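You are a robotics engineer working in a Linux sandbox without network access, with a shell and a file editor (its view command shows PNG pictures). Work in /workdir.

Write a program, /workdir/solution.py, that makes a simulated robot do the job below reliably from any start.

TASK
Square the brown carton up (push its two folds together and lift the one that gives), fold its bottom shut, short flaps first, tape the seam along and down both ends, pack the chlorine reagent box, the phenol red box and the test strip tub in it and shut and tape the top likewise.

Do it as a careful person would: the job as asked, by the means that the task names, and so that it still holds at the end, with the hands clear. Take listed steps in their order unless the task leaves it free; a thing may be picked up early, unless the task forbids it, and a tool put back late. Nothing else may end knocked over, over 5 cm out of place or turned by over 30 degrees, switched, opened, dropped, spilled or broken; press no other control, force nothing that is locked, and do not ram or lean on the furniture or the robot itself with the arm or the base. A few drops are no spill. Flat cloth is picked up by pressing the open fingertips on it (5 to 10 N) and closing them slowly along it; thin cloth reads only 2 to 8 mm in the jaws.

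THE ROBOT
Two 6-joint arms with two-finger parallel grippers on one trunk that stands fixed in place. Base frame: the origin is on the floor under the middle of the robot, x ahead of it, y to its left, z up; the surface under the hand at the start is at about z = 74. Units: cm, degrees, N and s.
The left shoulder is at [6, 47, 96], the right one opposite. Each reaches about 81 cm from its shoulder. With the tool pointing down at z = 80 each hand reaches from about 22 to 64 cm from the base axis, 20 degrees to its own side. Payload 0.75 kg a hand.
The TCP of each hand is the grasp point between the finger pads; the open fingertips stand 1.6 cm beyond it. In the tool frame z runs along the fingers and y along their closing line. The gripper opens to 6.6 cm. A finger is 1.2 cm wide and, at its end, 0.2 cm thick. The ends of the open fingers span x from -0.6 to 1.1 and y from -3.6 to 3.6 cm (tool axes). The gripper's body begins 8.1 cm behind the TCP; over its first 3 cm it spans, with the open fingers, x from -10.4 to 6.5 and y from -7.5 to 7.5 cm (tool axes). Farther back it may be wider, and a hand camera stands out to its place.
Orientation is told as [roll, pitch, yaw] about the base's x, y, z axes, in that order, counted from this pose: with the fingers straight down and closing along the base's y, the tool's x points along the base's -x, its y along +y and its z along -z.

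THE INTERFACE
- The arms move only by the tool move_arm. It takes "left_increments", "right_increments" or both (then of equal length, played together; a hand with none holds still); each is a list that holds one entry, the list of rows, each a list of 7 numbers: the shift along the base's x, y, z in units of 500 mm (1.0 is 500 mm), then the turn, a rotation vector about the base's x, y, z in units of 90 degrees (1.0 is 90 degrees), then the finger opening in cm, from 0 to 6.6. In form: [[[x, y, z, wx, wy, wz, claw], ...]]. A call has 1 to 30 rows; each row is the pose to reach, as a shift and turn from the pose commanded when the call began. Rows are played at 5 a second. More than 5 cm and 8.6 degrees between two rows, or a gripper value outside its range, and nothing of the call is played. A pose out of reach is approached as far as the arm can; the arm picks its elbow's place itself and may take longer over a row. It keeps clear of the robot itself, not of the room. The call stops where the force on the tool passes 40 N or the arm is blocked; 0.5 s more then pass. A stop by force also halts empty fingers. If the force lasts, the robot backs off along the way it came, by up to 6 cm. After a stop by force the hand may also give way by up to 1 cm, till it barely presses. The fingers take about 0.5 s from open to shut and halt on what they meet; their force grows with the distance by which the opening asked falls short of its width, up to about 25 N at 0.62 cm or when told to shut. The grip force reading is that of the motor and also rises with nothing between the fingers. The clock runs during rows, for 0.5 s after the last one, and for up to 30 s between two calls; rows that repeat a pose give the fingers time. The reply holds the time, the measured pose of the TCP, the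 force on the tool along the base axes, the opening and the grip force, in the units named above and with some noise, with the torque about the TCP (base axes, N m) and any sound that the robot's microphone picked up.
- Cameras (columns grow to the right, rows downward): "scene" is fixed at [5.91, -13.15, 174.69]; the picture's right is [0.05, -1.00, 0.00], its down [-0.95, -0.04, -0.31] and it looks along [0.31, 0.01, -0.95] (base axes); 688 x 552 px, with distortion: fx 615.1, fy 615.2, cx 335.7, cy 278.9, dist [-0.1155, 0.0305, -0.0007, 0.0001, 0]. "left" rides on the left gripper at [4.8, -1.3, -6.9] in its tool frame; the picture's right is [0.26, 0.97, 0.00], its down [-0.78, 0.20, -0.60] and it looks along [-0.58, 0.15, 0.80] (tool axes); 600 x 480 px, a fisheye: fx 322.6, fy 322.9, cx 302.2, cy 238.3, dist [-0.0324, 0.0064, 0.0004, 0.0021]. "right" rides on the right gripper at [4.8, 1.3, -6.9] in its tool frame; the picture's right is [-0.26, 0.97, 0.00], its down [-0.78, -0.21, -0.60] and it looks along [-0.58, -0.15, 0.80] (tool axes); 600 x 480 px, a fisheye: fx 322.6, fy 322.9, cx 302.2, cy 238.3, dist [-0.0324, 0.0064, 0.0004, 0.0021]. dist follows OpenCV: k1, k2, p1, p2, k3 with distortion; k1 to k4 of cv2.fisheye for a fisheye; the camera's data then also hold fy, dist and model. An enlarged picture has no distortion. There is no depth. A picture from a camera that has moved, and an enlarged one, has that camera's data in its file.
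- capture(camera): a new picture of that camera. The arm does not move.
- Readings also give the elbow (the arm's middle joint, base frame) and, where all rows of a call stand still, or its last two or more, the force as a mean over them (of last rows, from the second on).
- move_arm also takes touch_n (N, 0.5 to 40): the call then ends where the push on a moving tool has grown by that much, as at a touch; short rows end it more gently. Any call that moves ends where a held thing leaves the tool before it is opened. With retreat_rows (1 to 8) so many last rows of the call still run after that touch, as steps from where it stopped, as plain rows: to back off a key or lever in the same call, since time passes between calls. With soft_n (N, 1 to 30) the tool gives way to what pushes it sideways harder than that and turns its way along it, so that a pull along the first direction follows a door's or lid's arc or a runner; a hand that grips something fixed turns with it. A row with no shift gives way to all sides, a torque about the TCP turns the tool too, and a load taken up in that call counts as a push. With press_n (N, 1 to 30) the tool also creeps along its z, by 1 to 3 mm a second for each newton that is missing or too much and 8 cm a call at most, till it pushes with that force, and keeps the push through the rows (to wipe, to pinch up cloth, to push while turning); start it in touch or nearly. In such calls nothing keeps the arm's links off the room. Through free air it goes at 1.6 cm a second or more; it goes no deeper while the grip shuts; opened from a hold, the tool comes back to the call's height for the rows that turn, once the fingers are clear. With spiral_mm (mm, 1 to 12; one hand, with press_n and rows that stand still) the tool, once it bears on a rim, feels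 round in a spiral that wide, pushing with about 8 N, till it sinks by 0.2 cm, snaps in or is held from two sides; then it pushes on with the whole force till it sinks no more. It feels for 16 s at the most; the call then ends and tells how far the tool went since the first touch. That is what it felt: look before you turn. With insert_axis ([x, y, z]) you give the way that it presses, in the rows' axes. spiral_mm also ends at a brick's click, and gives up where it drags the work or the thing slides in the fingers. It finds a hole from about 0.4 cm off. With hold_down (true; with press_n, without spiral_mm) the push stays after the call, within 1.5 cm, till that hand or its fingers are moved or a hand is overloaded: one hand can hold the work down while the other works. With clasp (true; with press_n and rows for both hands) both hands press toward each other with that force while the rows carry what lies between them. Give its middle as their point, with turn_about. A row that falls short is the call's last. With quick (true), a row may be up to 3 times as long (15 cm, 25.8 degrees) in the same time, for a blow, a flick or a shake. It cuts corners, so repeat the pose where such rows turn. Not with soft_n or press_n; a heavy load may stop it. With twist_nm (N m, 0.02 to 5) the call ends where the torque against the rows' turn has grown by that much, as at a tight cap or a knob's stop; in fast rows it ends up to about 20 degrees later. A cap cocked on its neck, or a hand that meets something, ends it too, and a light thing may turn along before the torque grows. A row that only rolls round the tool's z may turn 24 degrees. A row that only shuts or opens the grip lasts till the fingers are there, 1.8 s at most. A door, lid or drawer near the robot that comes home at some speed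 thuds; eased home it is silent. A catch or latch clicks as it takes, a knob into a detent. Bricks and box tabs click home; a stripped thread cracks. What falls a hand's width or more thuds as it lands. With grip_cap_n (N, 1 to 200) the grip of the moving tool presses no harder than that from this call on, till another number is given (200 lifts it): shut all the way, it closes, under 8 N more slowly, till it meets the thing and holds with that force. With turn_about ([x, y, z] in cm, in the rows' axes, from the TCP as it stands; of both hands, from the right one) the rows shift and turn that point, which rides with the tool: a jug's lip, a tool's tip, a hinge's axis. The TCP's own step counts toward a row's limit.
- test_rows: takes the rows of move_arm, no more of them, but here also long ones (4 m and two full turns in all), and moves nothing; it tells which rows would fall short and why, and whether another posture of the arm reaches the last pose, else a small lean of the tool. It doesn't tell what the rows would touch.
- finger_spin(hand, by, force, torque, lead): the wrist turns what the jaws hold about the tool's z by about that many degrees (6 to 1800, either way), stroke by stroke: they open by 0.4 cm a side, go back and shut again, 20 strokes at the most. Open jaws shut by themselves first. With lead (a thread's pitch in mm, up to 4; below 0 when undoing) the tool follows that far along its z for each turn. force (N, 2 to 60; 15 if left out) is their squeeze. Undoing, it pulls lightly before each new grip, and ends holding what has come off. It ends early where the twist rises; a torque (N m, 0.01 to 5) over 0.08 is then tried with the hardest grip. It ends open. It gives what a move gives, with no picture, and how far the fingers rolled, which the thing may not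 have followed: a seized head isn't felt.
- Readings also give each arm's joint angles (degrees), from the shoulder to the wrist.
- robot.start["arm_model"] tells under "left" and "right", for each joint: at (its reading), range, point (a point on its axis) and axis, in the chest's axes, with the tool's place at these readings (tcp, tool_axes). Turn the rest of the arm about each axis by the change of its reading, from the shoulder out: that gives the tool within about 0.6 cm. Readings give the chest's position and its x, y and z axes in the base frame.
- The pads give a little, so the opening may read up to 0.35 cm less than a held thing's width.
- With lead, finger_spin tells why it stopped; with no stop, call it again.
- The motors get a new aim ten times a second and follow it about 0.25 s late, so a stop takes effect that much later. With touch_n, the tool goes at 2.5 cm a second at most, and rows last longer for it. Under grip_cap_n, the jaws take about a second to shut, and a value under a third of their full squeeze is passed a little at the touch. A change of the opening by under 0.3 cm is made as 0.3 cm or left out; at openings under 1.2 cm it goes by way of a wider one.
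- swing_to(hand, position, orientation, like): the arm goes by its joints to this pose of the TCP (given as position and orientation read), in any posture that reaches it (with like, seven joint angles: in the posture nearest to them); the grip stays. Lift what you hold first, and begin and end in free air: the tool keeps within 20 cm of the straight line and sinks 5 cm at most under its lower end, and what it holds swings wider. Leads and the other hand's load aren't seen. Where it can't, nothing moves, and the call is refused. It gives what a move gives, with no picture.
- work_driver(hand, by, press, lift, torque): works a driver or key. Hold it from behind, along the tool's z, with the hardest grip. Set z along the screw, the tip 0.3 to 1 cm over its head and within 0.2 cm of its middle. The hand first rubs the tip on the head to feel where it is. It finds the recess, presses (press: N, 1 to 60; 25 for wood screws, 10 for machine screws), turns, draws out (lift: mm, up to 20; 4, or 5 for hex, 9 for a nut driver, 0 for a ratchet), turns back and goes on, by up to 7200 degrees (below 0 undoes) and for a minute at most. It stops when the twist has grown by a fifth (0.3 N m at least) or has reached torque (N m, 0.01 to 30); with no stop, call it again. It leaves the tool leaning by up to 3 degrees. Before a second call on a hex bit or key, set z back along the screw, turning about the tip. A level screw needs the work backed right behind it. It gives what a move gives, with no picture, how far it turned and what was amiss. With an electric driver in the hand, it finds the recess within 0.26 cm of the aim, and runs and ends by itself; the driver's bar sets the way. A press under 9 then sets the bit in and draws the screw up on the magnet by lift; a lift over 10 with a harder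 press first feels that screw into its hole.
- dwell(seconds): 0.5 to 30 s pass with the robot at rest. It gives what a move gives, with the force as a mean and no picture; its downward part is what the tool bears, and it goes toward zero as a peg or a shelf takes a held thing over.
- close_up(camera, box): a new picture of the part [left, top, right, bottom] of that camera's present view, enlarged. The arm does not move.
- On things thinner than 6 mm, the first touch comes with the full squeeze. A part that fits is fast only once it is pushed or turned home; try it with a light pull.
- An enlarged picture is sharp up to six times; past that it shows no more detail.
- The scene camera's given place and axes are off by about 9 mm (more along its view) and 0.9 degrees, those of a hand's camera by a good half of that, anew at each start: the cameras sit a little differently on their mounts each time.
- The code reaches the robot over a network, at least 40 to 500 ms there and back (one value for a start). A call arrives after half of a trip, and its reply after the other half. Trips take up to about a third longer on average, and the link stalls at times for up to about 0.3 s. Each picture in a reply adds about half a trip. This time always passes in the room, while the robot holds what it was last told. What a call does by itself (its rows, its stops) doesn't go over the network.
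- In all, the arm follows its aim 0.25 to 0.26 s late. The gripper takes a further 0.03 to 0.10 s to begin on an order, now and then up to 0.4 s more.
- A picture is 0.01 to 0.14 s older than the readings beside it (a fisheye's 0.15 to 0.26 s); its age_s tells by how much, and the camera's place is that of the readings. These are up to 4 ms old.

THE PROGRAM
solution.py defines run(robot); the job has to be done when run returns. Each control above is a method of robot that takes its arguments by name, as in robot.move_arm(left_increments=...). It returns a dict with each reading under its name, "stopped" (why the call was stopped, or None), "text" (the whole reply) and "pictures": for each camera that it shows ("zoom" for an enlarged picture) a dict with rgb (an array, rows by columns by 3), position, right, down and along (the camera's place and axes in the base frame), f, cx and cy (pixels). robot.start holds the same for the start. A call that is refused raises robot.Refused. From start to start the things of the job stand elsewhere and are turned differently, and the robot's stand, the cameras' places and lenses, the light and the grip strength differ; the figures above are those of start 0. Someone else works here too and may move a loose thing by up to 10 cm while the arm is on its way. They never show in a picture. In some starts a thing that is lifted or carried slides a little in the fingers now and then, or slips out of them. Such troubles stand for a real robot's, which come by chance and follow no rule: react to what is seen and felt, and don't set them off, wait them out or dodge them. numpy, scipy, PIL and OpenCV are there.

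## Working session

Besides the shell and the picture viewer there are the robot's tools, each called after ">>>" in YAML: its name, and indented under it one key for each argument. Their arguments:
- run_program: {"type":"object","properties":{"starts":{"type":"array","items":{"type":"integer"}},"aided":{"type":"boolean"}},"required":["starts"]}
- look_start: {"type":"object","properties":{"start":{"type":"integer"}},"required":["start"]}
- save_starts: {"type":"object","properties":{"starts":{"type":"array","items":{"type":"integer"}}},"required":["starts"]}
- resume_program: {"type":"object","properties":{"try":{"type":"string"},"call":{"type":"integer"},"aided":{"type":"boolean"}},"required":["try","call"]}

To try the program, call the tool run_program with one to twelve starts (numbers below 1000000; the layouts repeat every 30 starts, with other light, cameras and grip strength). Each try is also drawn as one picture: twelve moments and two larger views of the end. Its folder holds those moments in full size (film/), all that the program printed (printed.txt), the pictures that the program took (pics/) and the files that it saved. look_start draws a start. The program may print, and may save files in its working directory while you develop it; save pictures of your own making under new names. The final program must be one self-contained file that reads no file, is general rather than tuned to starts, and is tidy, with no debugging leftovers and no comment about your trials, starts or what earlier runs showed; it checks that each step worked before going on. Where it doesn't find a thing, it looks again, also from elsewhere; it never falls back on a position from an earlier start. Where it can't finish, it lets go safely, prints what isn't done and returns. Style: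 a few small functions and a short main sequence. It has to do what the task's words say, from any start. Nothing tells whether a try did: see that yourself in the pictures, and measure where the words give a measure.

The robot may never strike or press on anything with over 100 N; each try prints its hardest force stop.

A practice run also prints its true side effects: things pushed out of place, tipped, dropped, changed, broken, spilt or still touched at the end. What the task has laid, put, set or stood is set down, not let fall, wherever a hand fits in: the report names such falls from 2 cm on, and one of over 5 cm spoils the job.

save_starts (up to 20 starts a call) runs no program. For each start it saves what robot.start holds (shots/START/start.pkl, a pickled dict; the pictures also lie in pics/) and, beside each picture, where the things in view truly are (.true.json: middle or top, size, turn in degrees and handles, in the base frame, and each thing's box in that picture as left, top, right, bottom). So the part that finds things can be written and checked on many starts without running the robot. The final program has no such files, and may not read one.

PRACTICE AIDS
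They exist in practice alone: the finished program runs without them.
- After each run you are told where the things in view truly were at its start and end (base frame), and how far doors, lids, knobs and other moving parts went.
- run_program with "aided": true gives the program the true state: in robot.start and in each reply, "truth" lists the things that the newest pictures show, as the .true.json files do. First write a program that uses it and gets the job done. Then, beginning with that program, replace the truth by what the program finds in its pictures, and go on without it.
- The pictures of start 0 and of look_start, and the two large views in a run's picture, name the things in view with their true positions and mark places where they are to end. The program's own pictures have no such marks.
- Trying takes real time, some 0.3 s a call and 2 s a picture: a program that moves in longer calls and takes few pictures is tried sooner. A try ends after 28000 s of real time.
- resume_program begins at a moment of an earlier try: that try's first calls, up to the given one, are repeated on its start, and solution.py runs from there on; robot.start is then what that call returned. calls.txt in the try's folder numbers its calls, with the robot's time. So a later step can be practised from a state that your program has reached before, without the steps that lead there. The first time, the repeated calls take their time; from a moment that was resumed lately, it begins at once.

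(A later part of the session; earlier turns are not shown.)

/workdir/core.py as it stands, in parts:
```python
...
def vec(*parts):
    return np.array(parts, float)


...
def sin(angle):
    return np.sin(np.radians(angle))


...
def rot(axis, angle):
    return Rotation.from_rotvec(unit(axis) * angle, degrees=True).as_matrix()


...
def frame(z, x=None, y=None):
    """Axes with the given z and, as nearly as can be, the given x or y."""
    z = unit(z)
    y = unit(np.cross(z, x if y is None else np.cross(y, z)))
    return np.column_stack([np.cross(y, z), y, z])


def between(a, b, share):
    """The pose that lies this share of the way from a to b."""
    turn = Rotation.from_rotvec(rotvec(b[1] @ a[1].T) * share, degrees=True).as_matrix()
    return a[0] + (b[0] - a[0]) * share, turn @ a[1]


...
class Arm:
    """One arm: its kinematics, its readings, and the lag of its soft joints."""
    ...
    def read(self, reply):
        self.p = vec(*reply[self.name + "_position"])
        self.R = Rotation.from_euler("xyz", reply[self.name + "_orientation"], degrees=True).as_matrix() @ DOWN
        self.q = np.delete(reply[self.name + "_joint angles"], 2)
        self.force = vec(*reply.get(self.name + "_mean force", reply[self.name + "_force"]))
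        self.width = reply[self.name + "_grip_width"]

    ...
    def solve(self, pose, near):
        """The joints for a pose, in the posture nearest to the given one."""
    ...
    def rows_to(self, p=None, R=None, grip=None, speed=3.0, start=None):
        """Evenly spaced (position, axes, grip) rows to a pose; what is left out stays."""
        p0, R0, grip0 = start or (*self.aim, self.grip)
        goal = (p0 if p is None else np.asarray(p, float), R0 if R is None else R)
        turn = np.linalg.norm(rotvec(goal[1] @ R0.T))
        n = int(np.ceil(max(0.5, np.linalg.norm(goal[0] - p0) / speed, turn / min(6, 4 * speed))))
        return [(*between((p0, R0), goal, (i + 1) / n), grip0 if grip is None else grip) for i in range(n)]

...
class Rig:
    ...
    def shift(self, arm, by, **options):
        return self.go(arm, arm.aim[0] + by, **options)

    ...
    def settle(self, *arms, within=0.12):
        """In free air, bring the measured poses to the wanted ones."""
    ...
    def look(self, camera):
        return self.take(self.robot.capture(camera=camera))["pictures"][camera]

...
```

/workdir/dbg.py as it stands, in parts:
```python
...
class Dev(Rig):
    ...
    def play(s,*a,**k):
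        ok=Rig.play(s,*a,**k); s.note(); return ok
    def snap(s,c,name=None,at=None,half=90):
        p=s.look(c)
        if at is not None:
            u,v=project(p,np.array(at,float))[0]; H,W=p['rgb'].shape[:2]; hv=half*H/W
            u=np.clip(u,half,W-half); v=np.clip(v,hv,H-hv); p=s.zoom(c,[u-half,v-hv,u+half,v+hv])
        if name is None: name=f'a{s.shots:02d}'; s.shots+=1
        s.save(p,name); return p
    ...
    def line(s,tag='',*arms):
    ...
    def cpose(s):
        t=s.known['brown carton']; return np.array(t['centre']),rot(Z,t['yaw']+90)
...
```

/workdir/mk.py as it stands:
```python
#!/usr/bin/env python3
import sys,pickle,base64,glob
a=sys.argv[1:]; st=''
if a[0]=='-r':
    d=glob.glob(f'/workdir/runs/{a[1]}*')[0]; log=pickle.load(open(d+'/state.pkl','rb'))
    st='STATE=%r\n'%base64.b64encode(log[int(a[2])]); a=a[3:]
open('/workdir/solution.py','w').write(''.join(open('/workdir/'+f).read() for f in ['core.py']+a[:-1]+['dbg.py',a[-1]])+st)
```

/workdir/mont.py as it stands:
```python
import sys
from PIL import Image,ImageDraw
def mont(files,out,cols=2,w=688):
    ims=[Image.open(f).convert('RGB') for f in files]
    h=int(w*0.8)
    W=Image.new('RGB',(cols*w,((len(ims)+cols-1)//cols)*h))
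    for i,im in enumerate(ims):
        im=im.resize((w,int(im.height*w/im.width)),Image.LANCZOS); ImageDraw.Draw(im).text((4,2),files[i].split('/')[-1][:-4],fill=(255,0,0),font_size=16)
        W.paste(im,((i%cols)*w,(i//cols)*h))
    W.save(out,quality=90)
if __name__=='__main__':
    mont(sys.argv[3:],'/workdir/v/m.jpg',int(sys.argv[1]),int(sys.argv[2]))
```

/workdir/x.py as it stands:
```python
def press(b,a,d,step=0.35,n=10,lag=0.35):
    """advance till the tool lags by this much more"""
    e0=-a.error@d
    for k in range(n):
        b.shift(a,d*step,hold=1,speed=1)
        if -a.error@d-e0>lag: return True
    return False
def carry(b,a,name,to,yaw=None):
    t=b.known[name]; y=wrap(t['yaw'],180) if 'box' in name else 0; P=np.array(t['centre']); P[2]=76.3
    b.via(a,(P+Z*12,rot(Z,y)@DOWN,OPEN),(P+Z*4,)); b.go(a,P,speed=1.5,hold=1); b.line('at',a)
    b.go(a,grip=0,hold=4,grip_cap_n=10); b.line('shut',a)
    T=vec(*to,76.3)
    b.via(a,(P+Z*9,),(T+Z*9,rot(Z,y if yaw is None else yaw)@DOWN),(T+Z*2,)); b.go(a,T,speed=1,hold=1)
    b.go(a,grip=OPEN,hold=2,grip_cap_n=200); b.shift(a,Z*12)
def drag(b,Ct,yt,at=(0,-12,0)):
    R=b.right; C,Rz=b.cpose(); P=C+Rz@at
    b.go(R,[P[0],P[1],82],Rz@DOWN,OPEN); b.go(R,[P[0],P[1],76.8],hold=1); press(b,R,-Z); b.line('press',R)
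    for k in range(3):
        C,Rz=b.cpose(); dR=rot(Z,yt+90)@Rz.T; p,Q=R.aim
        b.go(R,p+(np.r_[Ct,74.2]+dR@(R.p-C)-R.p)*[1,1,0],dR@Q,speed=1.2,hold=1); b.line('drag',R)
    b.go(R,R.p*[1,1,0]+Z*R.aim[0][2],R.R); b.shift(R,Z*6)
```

>>> resume_program:
  try: "028_start12"
  call: 91
  aided: true

```text
start 12: the program ran to its end; ended at 173 s after 28 calls; force stops 4, the hardest at 42 N; side effects: none; picture: runs/029_start12/film.png
truly, at the start (base frame, cm): brown carton middle [36.0, -4.1, 74.2], turned -78.0 degrees; chlorine reagent box middle [42.6, 20.5, 75.7], turned -34.0 degrees; brown carton inside top [31.6, -5.0, 81.8], turned -78.0 degrees; phenol red box middle [31.6, 26.9, 75.5], turned 141.0 degrees; test strip tub middle [55.7, 16.3, 76.2], turned -112.0 degrees; brown carton left bottom flap middle [26.9, -2.5, 74.8], turned to 0.0 degrees (shut 90.0, open 0.0); brown carton left top flap middle [43.5, 1.1, 74.8], turned to 0.0 degrees (shut 90.0, open 0.0); brown carton front bottom flap middle [27.3, -6.0, 74.2], turned to 0.0 degrees (shut 90.0, open 0.0); brown carton left wall middle [35.2, -0.7, 74.8], turned to 2.0 degrees (shut 90.0, open 0.0); brown carton back bottom flap middle [30.5, -20.6, 75.1], turned to 0.0 degrees (shut 90.0, open 0.0); brown carton back wall middle [39.2, -18.7, 75.1], turned to 178.0 degrees (shut 90.0, open 0.0); brown carton front top flap middle [44.7, -2.2, 74.2], turned to 0.0 degrees (shut 90.0, open 0.0); brown carton back top flap middle [47.9, -16.8, 75.1], turned to 0.0 degrees (shut 90.0, open 0.0)
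truly, at the end (base frame, cm): brown carton middle [45.8, -3.9, 74.2], turned -96.0 degrees; chlorine reagent box middle [42.4, 31.6, 75.7], turned 0.0 degrees; brown carton inside top [41.4, -3.4, 81.8], turned -96.0 degrees; phenol red box middle [31.6, 26.9, 75.5], turned 141.0 degrees; test strip tub middle [56.2, 17.9, 76.2], turned -106.0 degrees; brown carton right wall middle [44.7, -14.7, 81.9], turned to 92.5 degrees (shut 90.0, open 0.0); brown carton right bottom flap middle [36.2, -13.8, 81.8], turned to 0.6 degrees (shut 90.0, open 0.0); brown carton left wall middle [47.0, 7.6, 81.9], turned to 92.5 degrees (shut 90.0, open 0.0); brown carton right top flap middle [53.1, -15.5, 81.9], turned to -0.0 degrees (shut 90.0, open 0.0); brown carton back wall middle [45.9, -3.2, 89.5], turned to 87.5 degrees (shut 90.0, open 0.0); brown carton left bottom flap middle [38.5, 8.4, 81.9], turned to 0.5 degrees (shut 90.0, open 0.0); brown carton left top flap middle [55.4, 6.7, 81.9], turned to 0.1 degrees (shut 90.0, open 0.0); brown carton back bottom flap middle [37.0, -2.3, 89.5], turned to -0.1 degrees (shut 90.0, open 0.0); brown carton back top flap middle [54.7, -4.1, 89.5], turned to 0.0 degrees (shut 90.0, open 0.0); brown carton front bottom flap middle [37.0, -3.0, 74.2], turned to 0.6 degrees (shut 90.0, open 0.0); leaflet middle [71.4, -14.1, 87.3], turned -91.0 degrees
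truly, parts that move: brown carton left bottom flap turns from 90 (shut) to 0 (open) degrees: 0 at the start, 0 to 0.5 on the way, 0.5 at the end; brown carton left top flap turns from 90 (shut) to 0 (open) degrees: 0 at the start, 0 to 0.1 on the way, 0.1 at the end; brown carton front bottom flap turns from 90 (shut) to 0 (open) degrees: 0 at the start, 0 to 0.6 on the way, 0.6 at the end; brown carton left wall turns from 90 (shut) to 0 (open) degrees: 2 at the start, 2 to 135 on the way, 92.5 at the end; brown carton back bottom flap turns from 90 (shut) to 0 (open) degrees: 0 at the start, -0.1 to 0 on the way, -0.1 at the end; brown carton back wall turns from 90 (shut) to 0 (open) degrees: 178 at the start, 45 to 178 on the way, 87.5 at the end; brown carton front top flap turns from 90 (shut) to 0 (open) degrees: 0 at the start, 0 to 0.1 on the way, 0.1 at the end; brown carton back top flap turns from 90 (shut) to 0 (open) degrees: 0 at the start, 0 to 0 on the way, 0 at the end
13 C[45.4, -5.0, 74.2] y-95 t0 W=71
[99] t80 L[47.6 7.1 74.9] e[1.02 0.96 0.12] F[-1 5 6] w0.0 R[44.1 -18.9 90.3] e[0.46 -0.45 0.9 ] F[-6 -6 8] w2.2 C[45.4, -5.0, 74.3] y-95 t0 W=82
[100] t88 L[47.6 7.1 74.9] e[1.02 0.96 0.12] F[-2 5 4] w0.0 R[44.3 -16.5 90.6] e[0.41 -0.13 0.95] F[-5 -3 7] w2.28 C[45.4, -5.0, 74.3] y-95 t1 W=92
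[101] down L[47.6 7.1 74.9] e[1.02 0.96 0.12] F[-0 5 4] w0.0 R[44.3 -16.2 90.6] e[0.42 0.14 1.45] F[-4 -3 10] w2.3 C[45.4, -5.0, 74.3] y-95 t1 W=92
[103] left off R[44.3 -16.1 90.6] e[0.41 0.22 1.44] F[-5 -2 12] w2.26 C[45.3, -5.0, 74.2] y-94 t0 W=92
[104] STOP stopped in row 5 (right hand): the held thing left the tool; the commanded pose is now the measured one
[104] t100 R[44.5 -13.2 90.3] e[0 0 0] F[-1 -2 1] w2.19 C[45.3, -5.0, 74.2] y-94 t0 W=104
[105] t115 R[45.1 -8.9 89.7] e[0.43 0.53 1.49] F[-6 -4 5] w2.15 C[45.7, -3.4, 74.2] y-94 t0 W=114
[106] t130 R[45 -5.6 87.1] e[0.01 0.49 1.05] F[-8 -7 2] w2.11 C[45.5, -4.4, 74.2] y-93 t0 W=133
[107] t145 R[46.4 -3 86.8] e[1.15 0.4 3.7 ] F[-10 -13 20] w2.05 C[47.0, -2.4, 74.2] y-94 t0 W=135
[108] STOP stopped in row 5 (right hand): the force on the tool passed its limit at 40 N (the readings are from after the stop); the commanded pose is now the me
[108] t160 R[47.4 -1.1 86.9] e[0 0 0] F[12 13 4] w2.11 C[48.1, -0.6, 74.2] y-95 t0 W=135
[109] STOP stopped in row 10 (right hand): the force on the tool passed its limit at 40 N (the readings are from after the stop); the commanded pose is now the m
[109] t170 R[47.8 -0.2 86.9] e[0 0 0] F[12 13 5] w2.3 C[48.6, 0.3, 74.2] y-95 t0 W=135
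[110] STOP stopped in row 9 (right hand): the force on the tool passed its limit at 40 N (the readings are from after the stop); the commanded pose is now the me
[110] t176 R[48 0.2 87 ] e[0 0 0] F[2 3 2] w2.32 C[48.8, 0.5, 74.2] y-96 t0 W=135
[112] STOP stopped in row 9 (right hand): the force on the tool passed its limit at 42 N (the readings are from after the stop); the commanded pose is now the me
[112] t160 R[47.7 0 87.1] e[0 0 0] F[-12 -11 -1] w2.32 C[48.5, 0.4, 74.2] y-96 t0 W=134
[113] t140 R[45.6 -3.1 86.8] e[0.38 0.58 2.19] F[11 12 3] w2.36 C[46.3, -2.7, 74.2] y-96 t0 W=135
[114] t120 R[45 -7.8 89.1] e[0.24 0.09 0.85] F[11 8 -2] w2.32 C[45.8, -3.9, 74.2] y-96 t0 W=120
[115] t100 R[44.5 -12.9 91 ] e[0.24 0.19 0.88] F[10 6 -2] w2.32 C[45.8, -3.9, 74.2] y-96 t0 W=100
[116] t85 R[44 -17 91.3] e[0.15 0.19 0.99] F[9 4 -4] w2.32 C[45.8, -3.9, 74.2] y-96 t0 W=92
[118] free C[45.8, -3.9, 74.2] y-96 t0 W=92
```

```bash
cd /workdir; ls runs old; for r in runs/00[2-9]* runs/01[0-3]*; do echo "## $r"; cut -c1-150 $r/printed.txt | tail -7; done 2>/dev/null | head -120
```

```text
old:
an1.py
an2.py
an3.py
e1.py
e10.py
e11.py
e12.py
e13.py
e14.py
e15.py
e16.py
e2.py
e3.py
e4.py
e5.py
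e6.py
e7.py
e8.py
e9.py
kin.py
lib.py

runs:
002_start1
004_start1
005_start1
006_start1
007_start12
008_start12
009_start12
010_start12
011_start12
012_start12
013_start12
014_start12
015_start12
016_start12
017_start12
018_start12
019_start12
020_start12
021_start12
022_start12
023_start12
023_start3
023_start7
024_start12
025_start12
026_start12
027_start12
028_start12
029_start12
## runs/002_start1
## runs/004_start1
right_grip_force: 0.1
right_joint angles: [28.4, 11.5, 0.0, 71.0, 0.1, 98.2, 28.3]
right_elbow: [16.39, -41.41, 124.19]
chest position: [-0.0, 0.0, 95.99]
chest axes: [[1.0, 0.0, 0.0], [0.0, 1.0, 0.0], [0.0, 0.0, 1.0]]
taken
[{'name': 'brown carton', 'centre': [39.1, -16.7, 74.2], 'size': [22.0, 10.1, 0.4], 'yaw': -90.0, 'tilt': 0, 'foot_top_z': [74.0, 74.3]}, {'name': 'ch
## runs/005_start1
[2 2.5]  R p[ 44.65 -57.9   99.72] e[-0.35  0.1  -0.28] er[ 0.6  0.2 -0. ] F[-7.7  1.7 -2. ] w6.59 g0.0 q[-16.   9.  90.   0.  81. -16.]
[7 7.8]  R p[ 52.22 -57.33  88.09] e[ 0.22 -0.33  0.09] er[ 0.3 -0.5 -0.1] F[ 1.  -0.2  2.8] w6.59 g0.1 q[-11.  47.  54.  -4. 103. -11.]
[12 15.7]  R p[ 49.92 -47.88  82.55] e[-0.08  0.12  0.55] er[-0.8  0.1  0.2] F[1.3 0.5 2.7] w6.59 g0.1 q[-1. 28. 97. -1. 55. 90.]
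[17 26.0]  R p[ 47.87 -66.01  83.76] e[-0.13 -0.01  0.76] er[ 1.1  0.6 -0.1] F[ 0.8 -0.3  3. ] w6.59 g0.1 q[ -25.   31.   90.    1.   61. -105.]
[22 33.5]  R p[ 39.76 -60.09  84.57] e[-0.24 -0.09  0.57] er[ 0.6 -0.7  0.1] F[ 0.9 -0.1  2.8] w6.59 g0.2 q[-22.  14. 116.   1.  50. -22.]
[27 43.8]  L p[39.79 14.97 94.56] e[-0.21 -0.03 -0.44] er[1.6 0.8 0.3] F[ 8.5 -3.7 -2. ] w6.59 g0.1 q[ 26.  13. 110.  62.  51.  78.]
[27 43.8]  R p[ 35.03 -15.27  94.86] e[ 0.03 -0.27 -0.14] er[ 0.  -0.4  0.1] F[-4.6 -5.3 -0.9] w6.59 g0.0 q[48. 16. 90. -0. 74. 48.]
## runs/006_start1
[16 20.0] down R p[ 38.99 -43.75  79.56] e[-0.31 -0.02  0.52] er[ 0.4 -0.1 -0.6] F[-2.2  0.5  3.5] w6.59 g0.0 q[-18.  28. 121.  51.  60. -57.]
[17 21.2] down R p[ 38.95 -43.66  79.07] e[-0.35  0.07  0.53] er[ 0.5  0.3 -0.9] F[-5.3  1.4  5.8] w6.59 g0.0 q[-18.  29. 121.  52.  60. -57.]
[18 22.5] down R p[ 38.92 -43.58  78.54] e[-0.38  0.15  0.5 ] er[ 0.5  0.4 -0.9] F[-6.4  1.3  7. ] w6.59 g0.1 q[-18.  30. 121.  52.  59. -58.]
[19 23.8] down R p[ 39.02 -43.35  78.24] e[-0.28  0.38  0.7 ] er[ 0.6 -0.4  0. ] F[-5.7  3.2 13.4] w6.59 g0.2 q[-18.  31. 121.  53.  59. -59.]
[20 25.1] down R p[ 39.21 -43.31  78.11] e[-0.09  0.42  1.07] er[ 0.5 -0.2 -0.6] F[-9.5  3.5 22.6] w6.59 g0.0 q[-18.  31. 121.  53.  59. -59.]
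[21 26.4] down R p[ 39.46 -43.38  78.06] e[0.16 0.35 1.52] er[ 0.4 -0.4 -1.1] F[-12.2   4.6  30.5] w6.59 g0.0 q[-18.  31. 121.  54.  58. -58.]
     C[39.1, -16.7, 74.2] yaw-90.0 tilt0 bbf=0 btf=0 bw=178 ftf=0 in[34.6, -16.7, 81.8] lbf=0 ltf=0 lw=2 rbf=-0 rtf=-0 rw=2
## runs/007_start12
[18 26.4] feel L p[34.97  8.07 75.62] e[-0.25  0.29  0.49] er[-0.6  0.8 -0.3] F[-8.2  9.8 13.2] w6.52 g0.0 q[  44.   36.  114.   99.   23. -128.]
[19 27.7] feel R p[ 41.84 -31.58  78.84] e[-0.51 -0.09  0.6 ] er[ 0.8  0.5 -0.2] F[-2.  -0.5  3.9] w6.59 g0.1 q[  2.  34. 112.  56.  59. -49.]
[20 29.0] feel R p[ 41.84 -31.58  78.54] e[-0.51 -0.09  0.6 ] er[ 0.8  0.5 -0.3] F[-3.3 -0.5  3.6] w6.59 g0.0 q[  2.  34. 112.  56.  58. -50.]
[21 30.3] feel R p[ 41.79 -31.6   78.22] e[-0.56 -0.11  0.58] er[ 0.9  0.8 -0.3] F[-4.4 -0.4  3.7] w6.59 g0.0 q[  2.  35. 112.  57.  58. -50.]
[22 31.6] feel R p[ 41.76 -31.58  77.91] e[-0.59 -0.09  0.57] er[ 0.9  0.7 -0.3] F[-4.1 -0.3  3.7] w6.59 g0.1 q[  2.  35. 112.  57.  58. -50.]
[23 33.0] feel R p[ 41.78 -31.61  77.73] e[-0.57 -0.12  0.69] er[ 0.9  0.9 -0.5] F[-7.8 -1.8  9.6] w6.54 g0.0 q[  2.  36. 112.  57.  58. -50.]
     C[37.6, -5.7, 74.2] yaw-80.0 tilt0 bbf=0 btf=0 bw=178 fbf=0 ftf=0 in[33.2, -6.5, 81.8] lbf=0 ltf=0 lw=2 rbf=-0 rtf=-0 rw=2
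## runs/008_start12
[21 63.4] 100 R p[ 43.27 -18.35  91.86] e[0. 0. 0.] er[0. 0. 0.] F[4.1 0.3 1.4] w6.59 g0.0 q[ 21.  19. 105.  55.  54. -16.]
     C[38.1, -4.6, 79.9] yaw-78.0 tilt32 bbf=0 btf=0 bw=178 fbf=0 ftf=0 in[33.0, -1.5, 86.4] lbf=0 ltf=0 lw=2 rbf=-0 rtf=-0 rw=2
[23 63.4]  L p[36.62  6.36 75.74] e[ 1.16  0.9  -0.2 ] er[0.2 0.2 1.6] F[-3.1  4.   3. ] w6.57 g0.0 q[  45.   38.  108.   92.   22. -119.]
[23 63.4]  R p[ 43.27 -18.35  91.86] e[0. 0. 0.] er[0. 0. 0.] F[4.1 0.3 1.4] w6.59 g0.0 q[ 21.  19. 105.  55.  54. -16.]
     C[38.2, -5.5, 79.1] yaw-79.0 tilt27 bbf=0 btf=0 bw=178 fbf=0 ftf=0 in[33.2, -2.9, 85.9] lbf=0 ltf=0 lw=2
     C[38.2, -5.5, 79.1] yaw-79.0 tilt27 bbf=0 btf=0 bw=178 fbf=0 ftf=0 in[33.2, -2.9, 86.0] lbf=0 ltf=0 lw=2
     C[38.2, -5.5, 79.2] yaw-79.0 tilt27 bbf=0 btf=0 bw=178 fbf=0 ftf=0 in[33.2, -2.9, 86.0] lbf=0 ltf=0 lw=2
## runs/009_start12
[29] lift L[37.2 5.8 75.9] e[ 0.3 1.3 -0. ] F[-12. 19. 9.] R[ 42.4 -31.2 76.3] e[ 0.3 -2.1 -0.9] F[ 2. -8. -7.] C[35.7, -5.5, 74.3] y-76.0 t1 w2.0
[30] lift L[37.2 5.8 75.9] e[ 0.3 1.3 -0. ] F[-11. 18. 9.] R[ 42.4 -31.2 76.6] e[ 0.3 -2.3 -1. ] F[ 4. -9. -7.] C[35.7, -5.5, 74.4] y-76.0 t1 w2.0
[31] lift L[37.2 5.8 75.9] e[ 0.3 1.3 -0. ] F[-11. 18. 9.] R[ 42.4 -31.2 77.2] e[ 0.3 -2.4 -1. ] F[ 2. -10. -7.] C[35.7, -5.5, 74.5] y-76.0 t2 w2.0
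[32] lift L[37.3 5.8 75.9] e[ 0.3 1.3 -0. ] F[-11. 18. 10.] R[ 42.4 -31.1 77.7] e[ 0.3 -2.5 -1. ] F[ 2. -10. -7.] C[35.7, -5.5, 74.7] y-76.0 t2 w2.0
[33] lift L[37.3 5.8 75.9] e[ 0.3 1.3 -0. ] F[-11. 18. 10.] R[ 42.4 -31.1 78.1] e[ 0.4 -2.6 -1. ] F[ 2. -10. -7.] C[35.7, -5.5, 74.8] y-76.0 t3 w2.0
[34] lift L[37.3 5.8 75.9] e[ 0.3 1.3 -0. ] F[-11. 17. 11.] R[ 42.5 -31. 78.6] e[ 0.5 -2.7 -1. ] F[ 2. -11. -7.] C[35.8, -5.5, 74.9] y-76.0 t4 w2.0
[35] lift L[37.2 5.8 75.9] e[ 0.3 1.3 -0. ] F[-10. 17. 11.] R[ 42.5 -30.9 79.2] e[ 0.6 -2.8 -1. ] F[ 2. -11. -6.] C[35.8, -5.5, 75.1] y-76.0 t4 w2.0
## runs/010_start12
[21] push L[34. 7.3 76.2] e[0. 1.6 0. ] F[-12. 21. 13.] R[ 41.4 -29. 76.3] e[ 0.9 -3.6 0.4] F[ -5. -17. 7.] C[36.0, -3.0, 74.2] y-77.0 t0 w2.0
[24] lift L[34.1 7.3 76.2] e[0.1 1.6 0. ] F[-10. 18. 12.] R[ 41.3 -29. 76.3] e[ 0.8 -3.7 -0.2] F[ -1. -16. -0.] C[36.1, -3.0, 74.2] y-77.0 t0 w2.0
[25] lift L[34.1 7.3 76.2] e[0.2 1.6 0. ] F[-10. 18. 12.] R[ 41.1 -29. 76.3] e[ 0.6 -3.8 -0.8] F[ 2. -15. -5.] C[36.1, -2.9, 74.2] y-77.0 t0 w2.0
[26] lift L[34.2 7.3 76.2] e[0.2 1.7 0. ] F[-10. 18. 12.] R[ 41.1 -29. 76.8] e[ 0.6 -3.9 -0.9] F[ 4. -14. -7.] C[36.1, -2.9, 74.3] y-77.0 t1 w2.0
[27] lift L[34.2 7.4 76.2] e[0.2 1.7 0. ] F[-9. 18. 13.] R[ 41.1 -28.9 77.4] e[ 0.6 -3.9 -0.9] F[ 3. -15. -7.] C[36.1, -2.9, 74.5] y-77.0 t2 w2.0
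[28] lift L[34.2 7.4 76.2] e[0.3 1.7 0. ] F[-9. 18. 13.] R[ 41.1 -28.9 78. ] e[ 0.7 -4. -0.9] F[ 2. -15. -6.] C[36.1, -2.9, 74.7] y-77.0 t3 w2.0
[29] lift L[34.2 7.4 76.2] e[0.3 1.7 0. ] F[-9. 17. 14.] R[ 41.1 -28.8 78.6] e[ 0.7 -4. -0.9] F[ 3. -15. -6.] C[36.1, -2.9, 74.8] y-77.0 t4 w2.0
## runs/011_start12
## runs/012_start12
[43] up L[27.2 -0. 83.4] e[-0. 0.6 8.6] F[ 1. -1. -6.] C[42.3, -3.2, 74.2] y-106.0 t0 w2.0
[45] in L[27.4 -0.2 83.7] e[-0.2 0.6 8.8] F[-0. 1. -5.] C[42.3, -3.2, 74.2] y-106.0 t0 w2.0
[46] in L[27.9 -0.2 83.9] e[-0.2 0.7 9.1] F[-1. 2. -3.] C[42.3, -3.2, 74.2] y-106.0 t0 w2.0
[47] in L[28.3 -0.4 84.2] e[-0.1 0.6 9.3] F[-1. 3. -2.] C[42.3, -3.2, 74.2] y-106.0 t0 w2.0
[48] in L[28.7 -0.6 84.4] e[-0.2 0.5 9.6] F[-2. 6. 0.] C[42.3, -3.2, 74.2] y-106.0 t0 w2.0
[49] in L[29.1 -0.8 84.7] e[-0.1 0.4 9.8] F[-2. 7. 2.] C[42.3, -3.2, 74.2] y-106.0 t0 w2.0
[50] in L[29.4 -0.9 84.8] e[-0.2 0.4 10. ] F[-2. 7. 2.] C[42.3, -3.2, 74.2] y-106.0 t0 w2.0
## runs/013_start12
right_elbow: [14.5, -45.5, 125.32]
left joints allow a turn about the tool's z of: [70.0, -150.0]
right joints allow a turn about the tool's z of: [210.0, -130.0]
chest position: [-0.02, 0.02, 96.01]
chest axes: [[1.0, 0.0, 0.0], [0.0, 1.0, 0.0], [0.0, 0.0, 1.0]]
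test  [27.3 -0.7 75.8] left hand would fall short: row 1 (row 1: the arm would meet the robot's body; short by 7.2 cm and 0.0 degrees; no clear postur
test  [ 35.1 -28.9  78.2] every row is in reach
```

```bash
cd /workdir; cat > an4.py <<'E'
exec(open('core.py').read())
import pickle
np.set_printoptions(precision=0,suppress=True,linewidth=170)
st=pickle.load(open('shots/12/start.pkl','rb'))
L,R=Arm('left',st),Arm('right',st)
for M in ([40,0,90],[44,-4,90]):
  for a in (L,R):
    print(a.name,M); q=None
    for t,d in [(-180,25),(-135,12),(-90,0),(-45,12),(0,25),(45,12),(90,0),(135,12),(180,25)]:
        # t=0: mount up ; d dips toward the table
        Q=rot(Y,t)@frame(-a.side*Y,x=-Z); Q=rot(X,a.side*d)@Q
        p=vec(*M)+a.side*Y*13
        q=a.solve((p,Q),vec(0,0,90,0,90,0) if q is None else q); print(t,q)
E
python3 an4.py
```

```text
left [40, 0, 90]
-180 [ 25.  24. 114.  91.  55.  47.]
-135 [ 23.  30. 116. 103.  67.  79.]
-90 [ 22.  37. 115. 110.  80. 116.]
-45 [ 23.  30. 116. 103.  67. 169.]
0 [  25.   24.  114.   91.   55. -133.]
45 [  23.   30.  116.  103.   67. -101.]
90 [ 22.  37. 115. 110.  80. -64.]
135 [ 23.  30. 116. 103.  67. -11.]
180 [ 25.  24. 114.  91.  55.  47.]
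right [40, 0, 90]
-180 [ 25.  24. 114.  91.  55.  47.]
-135 [ 23.  30. 116. 103.  67.  79.]
-90 [ 22.  37. 115. 110.  80. 116.]
-45 [ 23.  30. 116. 103.  67. 169.]
0 [  25.   24.  114.   91.   55. -133.]
45 [  23.   30.  116.  103.   67. -101.]
90 [ 22.  37. 115. 110.  80. -64.]
135 [ 23.  30. 116. 103.  67. -11.]
180 [ 25.  24. 114.  91.  55.  47.]
left [44, -4, 90]
-180 [ 28.  31. 101.  88.  53.  55.]
-135 [ 26.  36. 103. 102.  64.  86.]
-90 [ 25.  42. 102. 111.  75. 123.]
-45 [ 26.  36. 103. 102.  64. 176.]
0 [  28.   31.  101.   88.   53. -125.]
45 [ 26.  36. 103. 102.  64. -94.]
90 [ 25.  42. 102. 111.  75. -57.]
135 [ 26.  36. 103. 102.  64.  -4.]
180 [ 28.  31. 101.  88.  53.  55.]
right [44, -4, 90]
-180 [ 17.  27. 109.  83.  61.  50.]
-135 [ 15.  33. 110.  95.  71.  83.]
-90 [ 15.  39. 109. 103.  82. 121.]
-45 [ 15.  33. 110.  95.  71. 173.]
0 [  17.   27.  109.   83.   61. -130.]
45 [ 15.  33. 110.  95.  71. -97.]
90 [ 15.  39. 109. 103.  82. -59.]
135 [ 15.  33. 110.  95.  71.  -7.]
180 [ 17.  27. 109.  83.  61.  50.]
```

```bash
cd /workdir; cat >> x.py <<'E'
def clasp_pose(a,P,Rz,t,dip,half):
    Q=Rz@rot(X,a.side*dip)@rot(Y,t)@frame(-a.side*Y,x=-Z)
    return P+Rz[:,1]*a.side*(half+0.6*sin(dip))-Q@[0.2,0,1.6],Q
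def both(b,f,speed=2.0,grip=None,hold=1,**k):
    rows={a:a.rows_to(*f(a),grip=grip,speed=speed) for a in b.arms}
    n=max(len(r) for r in rows.values())
    rows={a:[(*between(a.aim,r[-1][:2],(i+1)/n),r[-1][2]) for i in range(n)] for a,r in rows.items()}
    return b.play(rows,hold=hold,**k)
def sweep(b,f,n,hold=1,**k):
    return b.play({a:[(*f(a,(i+1)/n),a.grip) for i in range(n)] for a in b.arms},hold=hold,**k)
E
cat > e26.py <<'E'
def main(b,L,R):
    b.look('scene')
    C,Rz=b.cpose(); w,u,_=Rz.T; C[2]=74
    P=C+Z*10
    b.shift(R,Z*6-u*6)
    both(b,lambda a:clasp_pose(a,P+Z*12,Rz,0,30,17),speed=3,grip=5); b.line('',L,R); print(L.q,R.q)
    both(b,lambda a:clasp_pose(a,P,Rz,0,20,14)); b.settle(L,R); b.line('',L,R)
    for h in [12,11.4,10.9,10.4]:
        both(b,lambda a:clasp_pose(a,P,Rz,0,20,h),speed=1); b.line(f'h{h}',L,R)
    b.snap('scene')
    both(b,lambda a:clasp_pose(a,P+Z*9.5,Rz,0,20,h)); b.line('up',L,R)
    M0=C+Z*17.35; M1=vec(40,0,74+17); R1=np.eye(3)
    def f(a,s):
        M,Q=between((M0,Rz),(M1,R1),s)
        return clasp_pose(a,M+Q@rot(Y,90*s)@[0,0,2.15],Q,90*s,20*(1-s),h)
    sweep(b,f,20); b.line('turned',L,R); b.snap('scene')
    for z in [14,12.6,12.3]:
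        both(b,lambda a:clasp_pose(a,vec(42.15,0,74+z),R1,90,0,h),speed=1); b.line(f'z{z}',L,R)
    both(b,lambda a:clasp_pose(a,vec(42.15,0,74+z),R1,90,0,15),speed=1); b.line('free',L,R); b.snap('scene')
E
./mk.py -r 029 118 x.py e26.py
```

```text
(no output)
```

>>> resume_program:
  try: "029_start12"
  call: 118
  aided: true

```text
start 12: the program ran to its end; ended at 203 s after 19 calls; force stops 4, the hardest at 42 N; side effects: test carton right is still touched; picture: runs/030_start12/film.png
truly, at the start (base frame, cm): brown carton middle [36.0, -4.1, 74.2], turned -78.0 degrees; chlorine reagent box middle [42.6, 20.5, 75.7], turned -34.0 degrees; brown carton inside top [31.6, -5.0, 81.8], turned -78.0 degrees; phenol red box middle [31.6, 26.9, 75.5], turned 141.0 degrees; test strip tub middle [55.7, 16.3, 76.2], turned -112.0 degrees; brown carton left bottom flap middle [26.9, -2.5, 74.8], turned to 0.0 degrees (shut 90.0, open 0.0); brown carton left top flap middle [43.5, 1.1, 74.8], turned to 0.0 degrees (shut 90.0, open 0.0); brown carton front bottom flap middle [27.3, -6.0, 74.2], turned to 0.0 degrees (shut 90.0, open 0.0); brown carton left wall middle [35.2, -0.7, 74.8], turned to 2.0 degrees (shut 90.0, open 0.0); brown carton back bottom flap middle [30.5, -20.6, 75.1], turned to 0.0 degrees (shut 90.0, open 0.0); brown carton back wall middle [39.2, -18.7, 75.1], turned to 178.0 degrees (shut 90.0, open 0.0); brown carton front top flap middle [44.7, -2.2, 74.2], turned to 0.0 degrees (shut 90.0, open 0.0); brown carton back top flap middle [47.9, -16.8, 75.1], turned to 0.0 degrees (shut 90.0, open 0.0)
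truly, at the end (base frame, cm): brown carton middle [42.0, -11.0, 74.2], turned -99.0 degrees; chlorine reagent box middle [42.4, 31.6, 75.7], turned 0.0 degrees; brown carton inside top [37.6, -10.3, 81.8], turned -99.0 degrees; phenol red box middle [31.6, 26.9, 75.5], turned 141.0 degrees; test strip tub middle [56.2, 17.9, 76.2], turned -106.0 degrees; brown carton right wall middle [40.9, -17.3, 80.3], turned to 129.1 degrees (shut 90.0, open 0.0); brown carton right top flap middle [49.3, -18.7, 80.3], turned to -0.0 degrees (shut 90.0, open 0.0); brown carton right bottom flap middle [32.6, -16.0, 80.3], turned to 0.6 degrees (shut 90.0, open 0.0); brown carton left wall middle [44.5, 4.6, 80.1], turned to 129.1 degrees (shut 90.0, open 0.0); brown carton back wall middle [43.5, -1.7, 86.2], turned to 50.9 degrees (shut 90.0, open 0.0); brown carton left bottom flap middle [36.1, 6.0, 80.1], turned to 0.5 degrees (shut 90.0, open 0.0); brown carton front top flap middle [50.7, -12.5, 74.2], turned to 0.2 degrees (shut 90.0, open 0.0); brown carton back top flap middle [52.3, -3.1, 86.2], turned to 0.1 degrees (shut 90.0, open 0.0); brown carton front bottom flap middle [33.2, -9.6, 74.2], turned to 0.8 degrees (shut 90.0, open 0.0); brown carton back bottom flap middle [34.7, -0.3, 86.2], turned to -0.1 degrees (shut 90.0, open 0.0); brown carton left top flap middle [52.9, 3.3, 80.1], turned to 0.1 degrees (shut 90.0, open 0.0)
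truly, parts that move: brown carton left bottom flap turns from 90 (shut) to 0 (open) degrees: 0 at the start, 0 to 0.5 on the way, 0.5 at the end; brown carton left top flap turns from 90 (shut) to 0 (open) degrees: 0 at the start, 0 to 0.1 on the way, 0.1 at the end; brown carton front bottom flap turns from 90 (shut) to 0 (open) degrees: 0 at the start, 0 to 0.8 on the way, 0.8 at the end; brown carton left wall turns from 90 (shut) to 0 (open) degrees: 2 at the start, 2 to 135 on the way, 129.1 at the end; brown carton back bottom flap turns from 90 (shut) to 0 (open) degrees: 0 at the start, -0.1 to 0 on the way, -0.1 at the end; brown carton back wall turns from 90 (shut) to 0 (open) degrees: 178 at the start, 45 to 178 on the way, 50.9 at the end; brown carton front top flap turns from 90 (shut) to 0 (open) degrees: 0 at the start, 0 to 0.2 on the way, 0.2 at the end; brown carton back top flap turns from 90 (shut) to 0 (open) degrees: 0 at the start, 0 to 0.1 on the way, 0.1 at the end
[121] L[47.5 14.6 96 ] e[-0.22 0.07 -1 ] F[-8 3 0] w4.98 R[44.2 -22.2 98 ] e[0.29 0.21 1.02] F[-8 -1 -0] w5.02 C[45.8, -3.9, 74.2] y-96 t0 W=92
[  19.4   27.8   89.1   66.3   66.1 -106.9] [  11.5   12.4  110.3   71.3   62.  -112.8]
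[124] L[47.4 11.6 84.8] e[0.02 -0.02 0.02] F[3 -2 -6] w4.98 R[44.2 -19.5 84.7] e[0.03 -0.01 -0.04] F[7 2 -7] w5.02 C[45.8, -3.9, 74.2] y-96 t0 W=92
[125] h12 L[47 9.6 84.5] e[-0.22 -0.02 -0.21] F[-8 3 4] w4.98 R[44.3 -17.6 84.7] e[-0.08 -0.11 -0.02] F[-5 -2 4] w5.02 C[45.8, -3.9, 74.2] y-96 t0 W=92
[126] h11.4 L[47.2 9.3 84.5] e[0.06 0.25 -0.2 ] F[-8 4 3] w4.98 R[44.5 -17.2 84.7] e[0.1 -0.29 0 ] F[-5 -4 4] w5.02 C[45.8, -3.9, 74.2] y-96 t0 W=92
[127] h10.9 L[47.5 9.3 84.4] e[0.4 0.74 -0.33] F[-8 8 4] w4.98 R[44.9 -17.1 84.6] e[0.43 -0.71 -0.09] F[-6 -6 3] w5.02 C[45.8, -3.8, 74.2] y-96 t0 W=92
[128] h10.4 L[47.8 9.3 84.4] e[0.79 1.24 -0.29] F[-6 10 4] w4.98 R[45.3 -17 84.6] e[0.74 -1.18 -0.09] F[-6 -8 4] w5.02 C[45.8, -3.6, 74.2] y-95 t0 W=91
[130] up L[46.6 8 93.7] e[-0.44 -0.07 -0.53] F[0 -0 -5] w4.98 R[44.6 -15.8 94.5] e[0.03 0.03 0.23] F[0 -0 -6] w5.02 C[45.8, -3.5, 74.2] y-95 t0 W=91
[131] turned L[42.3 12.3 90.2] e[-0.04 0.28 -0.81] F[2 1 3] w4.98 R[43.3 -12.2 92.8] e[0.95 -0.24 1.79] F[1 -0 11] w4.86 C[43.6, -4.7, 74.2] y-99 t0 W=105 fb=1
[133] z14 L[42.6 12.7 87.3] e[0.2 0.67 -0.71] F[-5 4 5] w4.96 R[43.4 -11.4 92 ] e[1 0.62 4.02] F[-0 4 27] w4.65 C[43.6, -4.8, 74.2] y-99 t0 W=110 fb=1
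[134] z12.6 L[42.2 12.4 85.4] e[-0.11 0.44 -1.19] F[-7 4 3] w5.02 R[42.7 -11.5 88.6] e[0.32 0.5 2.03] F[0 1 13] w4.85 C[42.1, -10.0, 74.3] y-100 t1 W=135 fb=1
[135] z12.3 L[42.2 12.4 85.1] e[-0.12 0.4 -1.21] F[-6 4 2] w5.02 R[42.7 -11.5 88.5] e[0.32 0.48 2.19] F[-3 0 15] w4.81 C[42.1, -10.1, 74.2] y-100 t0 W=135 fb=1
[136] free L[42.2 16.6 85.6] e[-0.18 0.03 -0.74] F[6 -2 -7] w4.98 R[42.5 -16.4 87.4] e[0.13 0.16 1.11] F[4 1 -3] w5.02 C[42.0, -11.0, 74.2] y-99 t0 W=129 fb=1
```

```bash
cd /workdir; python3 mont.py 2 688 runs/030_start12/a00.png runs/030_start12/a01.png; cat > e27.py <<'E'
def main(b,L,R):
    b.look('scene')
    C,Rz=b.cpose(); w,u,_=Rz.T; C[2]=74
    for k in range(6):
        both(b,lambda a:(a.aim[0]+Z*0.5,a.aim[1]),speed=0.5); b.line('up',L,R)
    b.snap('left'); b.snap('right')
E
./mk.py -r 030 128 x.py e27.py
```

```text
(no output)
```

View /workdir/v/m.jpg

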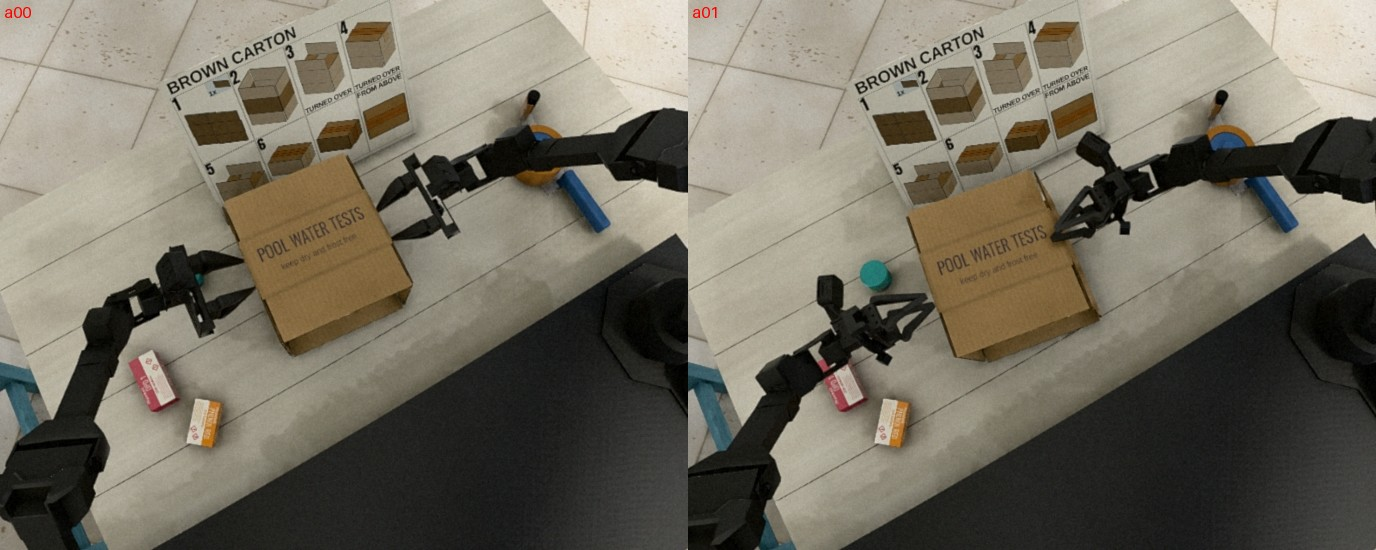

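>>> resume_program:
  try: "030_start12"
  call: 128
  aided: true

```text
start 12: the program crashed; ended at 189 s after 1 calls; force stops 0; side effects: test carton right is still touched; test carton left is still touched; picture: runs/031_start12/film.png
truly, at the start (base frame, cm): brown carton middle [36.0, -4.1, 74.2], turned -78.0 degrees; chlorine reagent box middle [42.6, 20.5, 75.7], turned -34.0 degrees; brown carton inside top [31.6, -5.0, 81.8], turned -78.0 degrees; phenol red box middle [31.6, 26.9, 75.5], turned 141.0 degrees; test strip tub middle [55.7, 16.3, 76.2], turned -112.0 degrees; brown carton left bottom flap middle [26.9, -2.5, 74.8], turned to 0.0 degrees (shut 90.0, open 0.0); brown carton left top flap middle [43.5, 1.1, 74.8], turned to 0.0 degrees (shut 90.0, open 0.0); brown carton front bottom flap middle [27.3, -6.0, 74.2], turned to 0.0 degrees (shut 90.0, open 0.0); brown carton left wall middle [35.2, -0.7, 74.8], turned to 2.0 degrees (shut 90.0, open 0.0); brown carton back bottom flap middle [30.5, -20.6, 75.1], turned to 0.0 degrees (shut 90.0, open 0.0); brown carton back wall middle [39.2, -18.7, 75.1], turned to 178.0 degrees (shut 90.0, open 0.0); brown carton front top flap middle [44.7, -2.2, 74.2], turned to 0.0 degrees (shut 90.0, open 0.0); brown carton back top flap middle [47.9, -16.8, 75.1], turned to 0.0 degrees (shut 90.0, open 0.0)
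truly, at the end (base frame, cm): brown carton middle [45.8, -3.6, 74.2], turned -95.0 degrees; chlorine reagent box middle [42.4, 31.6, 75.7], turned 0.0 degrees; phenol red box middle [31.6, 26.9, 75.5], turned 141.0 degrees; test strip tub middle [56.2, 17.9, 76.2], turned -106.0 degrees; brown carton right wall middle [44.7, -14.6, 81.9], turned to 91.3 degrees (shut 90.0, open 0.0); brown carton left wall middle [46.9, 7.7, 81.9], turned to 91.3 degrees (shut 90.0, open 0.0); brown carton left top flap middle [55.3, 6.9, 81.9], turned to 0.1 degrees (shut 90.0, open 0.0); brown carton right top flap middle [53.2, -15.4, 81.9], turned to -0.0 degrees (shut 90.0, open 0.0); brown carton right bottom flap middle [36.3, -13.7, 81.9], turned to 0.6 degrees (shut 90.0, open 0.0); brown carton left bottom flap middle [38.4, 8.5, 81.9], turned to 0.5 degrees (shut 90.0, open 0.0); brown carton back wall middle [45.8, -3.3, 89.5], turned to 88.7 degrees (shut 90.0, open 0.0); brown carton back top flap middle [54.7, -4.1, 89.5], turned to 0.0 degrees (shut 90.0, open 0.0); brown carton back bottom flap middle [37.0, -2.4, 89.5], turned to -0.1 degrees (shut 90.0, open 0.0); brown carton front bottom flap middle [36.9, -2.8, 74.2], turned to 0.6 degrees (shut 90.0, open 0.0); brown carton front top flap middle [54.6, -4.5, 74.2], turned to 0.0 degrees (shut 90.0, open 0.0); leaflet middle [71.4, -14.1, 87.3], turned -91.0 degrees
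truly, parts that move: brown carton left bottom flap turns from 90 (shut) to 0 (open) degrees: 0 at the start, 0 to 0.5 on the way, 0.5 at the end; brown carton left top flap turns from 90 (shut) to 0 (open) degrees: 0 at the start, 0 to 0.1 on the way, 0.1 at the end; brown carton front bottom flap turns from 90 (shut) to 0 (open) degrees: 0 at the start, 0 to 0.6 on the way, 0.6 at the end; brown carton left wall turns from 90 (shut) to 0 (open) degrees: 2 at the start, 2 to 92.5 on the way, 91.3 at the end; brown carton back bottom flap turns from 90 (shut) to 0 (open) degrees: 0 at the start, -0.1 to 0 on the way, -0.1 at the end; brown carton back wall turns from 90 (shut) to 0 (open) degrees: 178 at the start, 87.5 to 178 on the way, 88.7 at the end; brown carton front top flap turns from 90 (shut) to 0 (open) degrees: 0 at the start, 0 to 0 on the way, 0 at the end; brown carton back top flap turns from 90 (shut) to 0 (open) degrees: 0 at the start, 0 to 0 on the way, 0 at the end
Traceback (most recent call last):
  File "solution.py", line 346, in run
    try: main(b,b.left,b.right)
         ~~~~^^^^^^^^^^^^^^^^^^
  File "solution.py", line 350, in main
    C,Rz=b.cpose(); w,u,_=Rz.T; C[2]=74
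         ~~~~~~~^^
  File "solution.py", line 339, in cpose
    t=s.known['brown carton']; return np.array(t['centre']),rot(Z,t['yaw']+90)
      ~~~~~~~^^^^^^^^^^^^^^^^
KeyError: 'brown carton'
```

```bash
cd /workdir; cat > e27.py <<'E'
def zs(b):
    print('   ',[(t['name'][13:],t['centre']) for t in b.truth if t['name'].endswith('wall')])
def main(b,L,R):
    b.look('scene')
    for k in range(5):
        both(b,lambda a:(a.aim[0]+Z*0.5,a.aim[1]),speed=0.5); b.line('up',L,R); zs(b)
    for j in range(2):
      both(b,lambda a:(a.aim[0]-Z*1-Y*a.side*1.2,a.aim[1]),speed=0.5); b.line('in',L,R); zs(b)
      for k in range(3):
        both(b,lambda a:(a.aim[0]+Z*0.7,a.aim[1]),speed=0.5); b.line('up',L,R); zs(b)
    b.snap('left'); b.snap('right')
E
./mk.py -r 030 128 x.py e27.py
```

```text
(no output)
```

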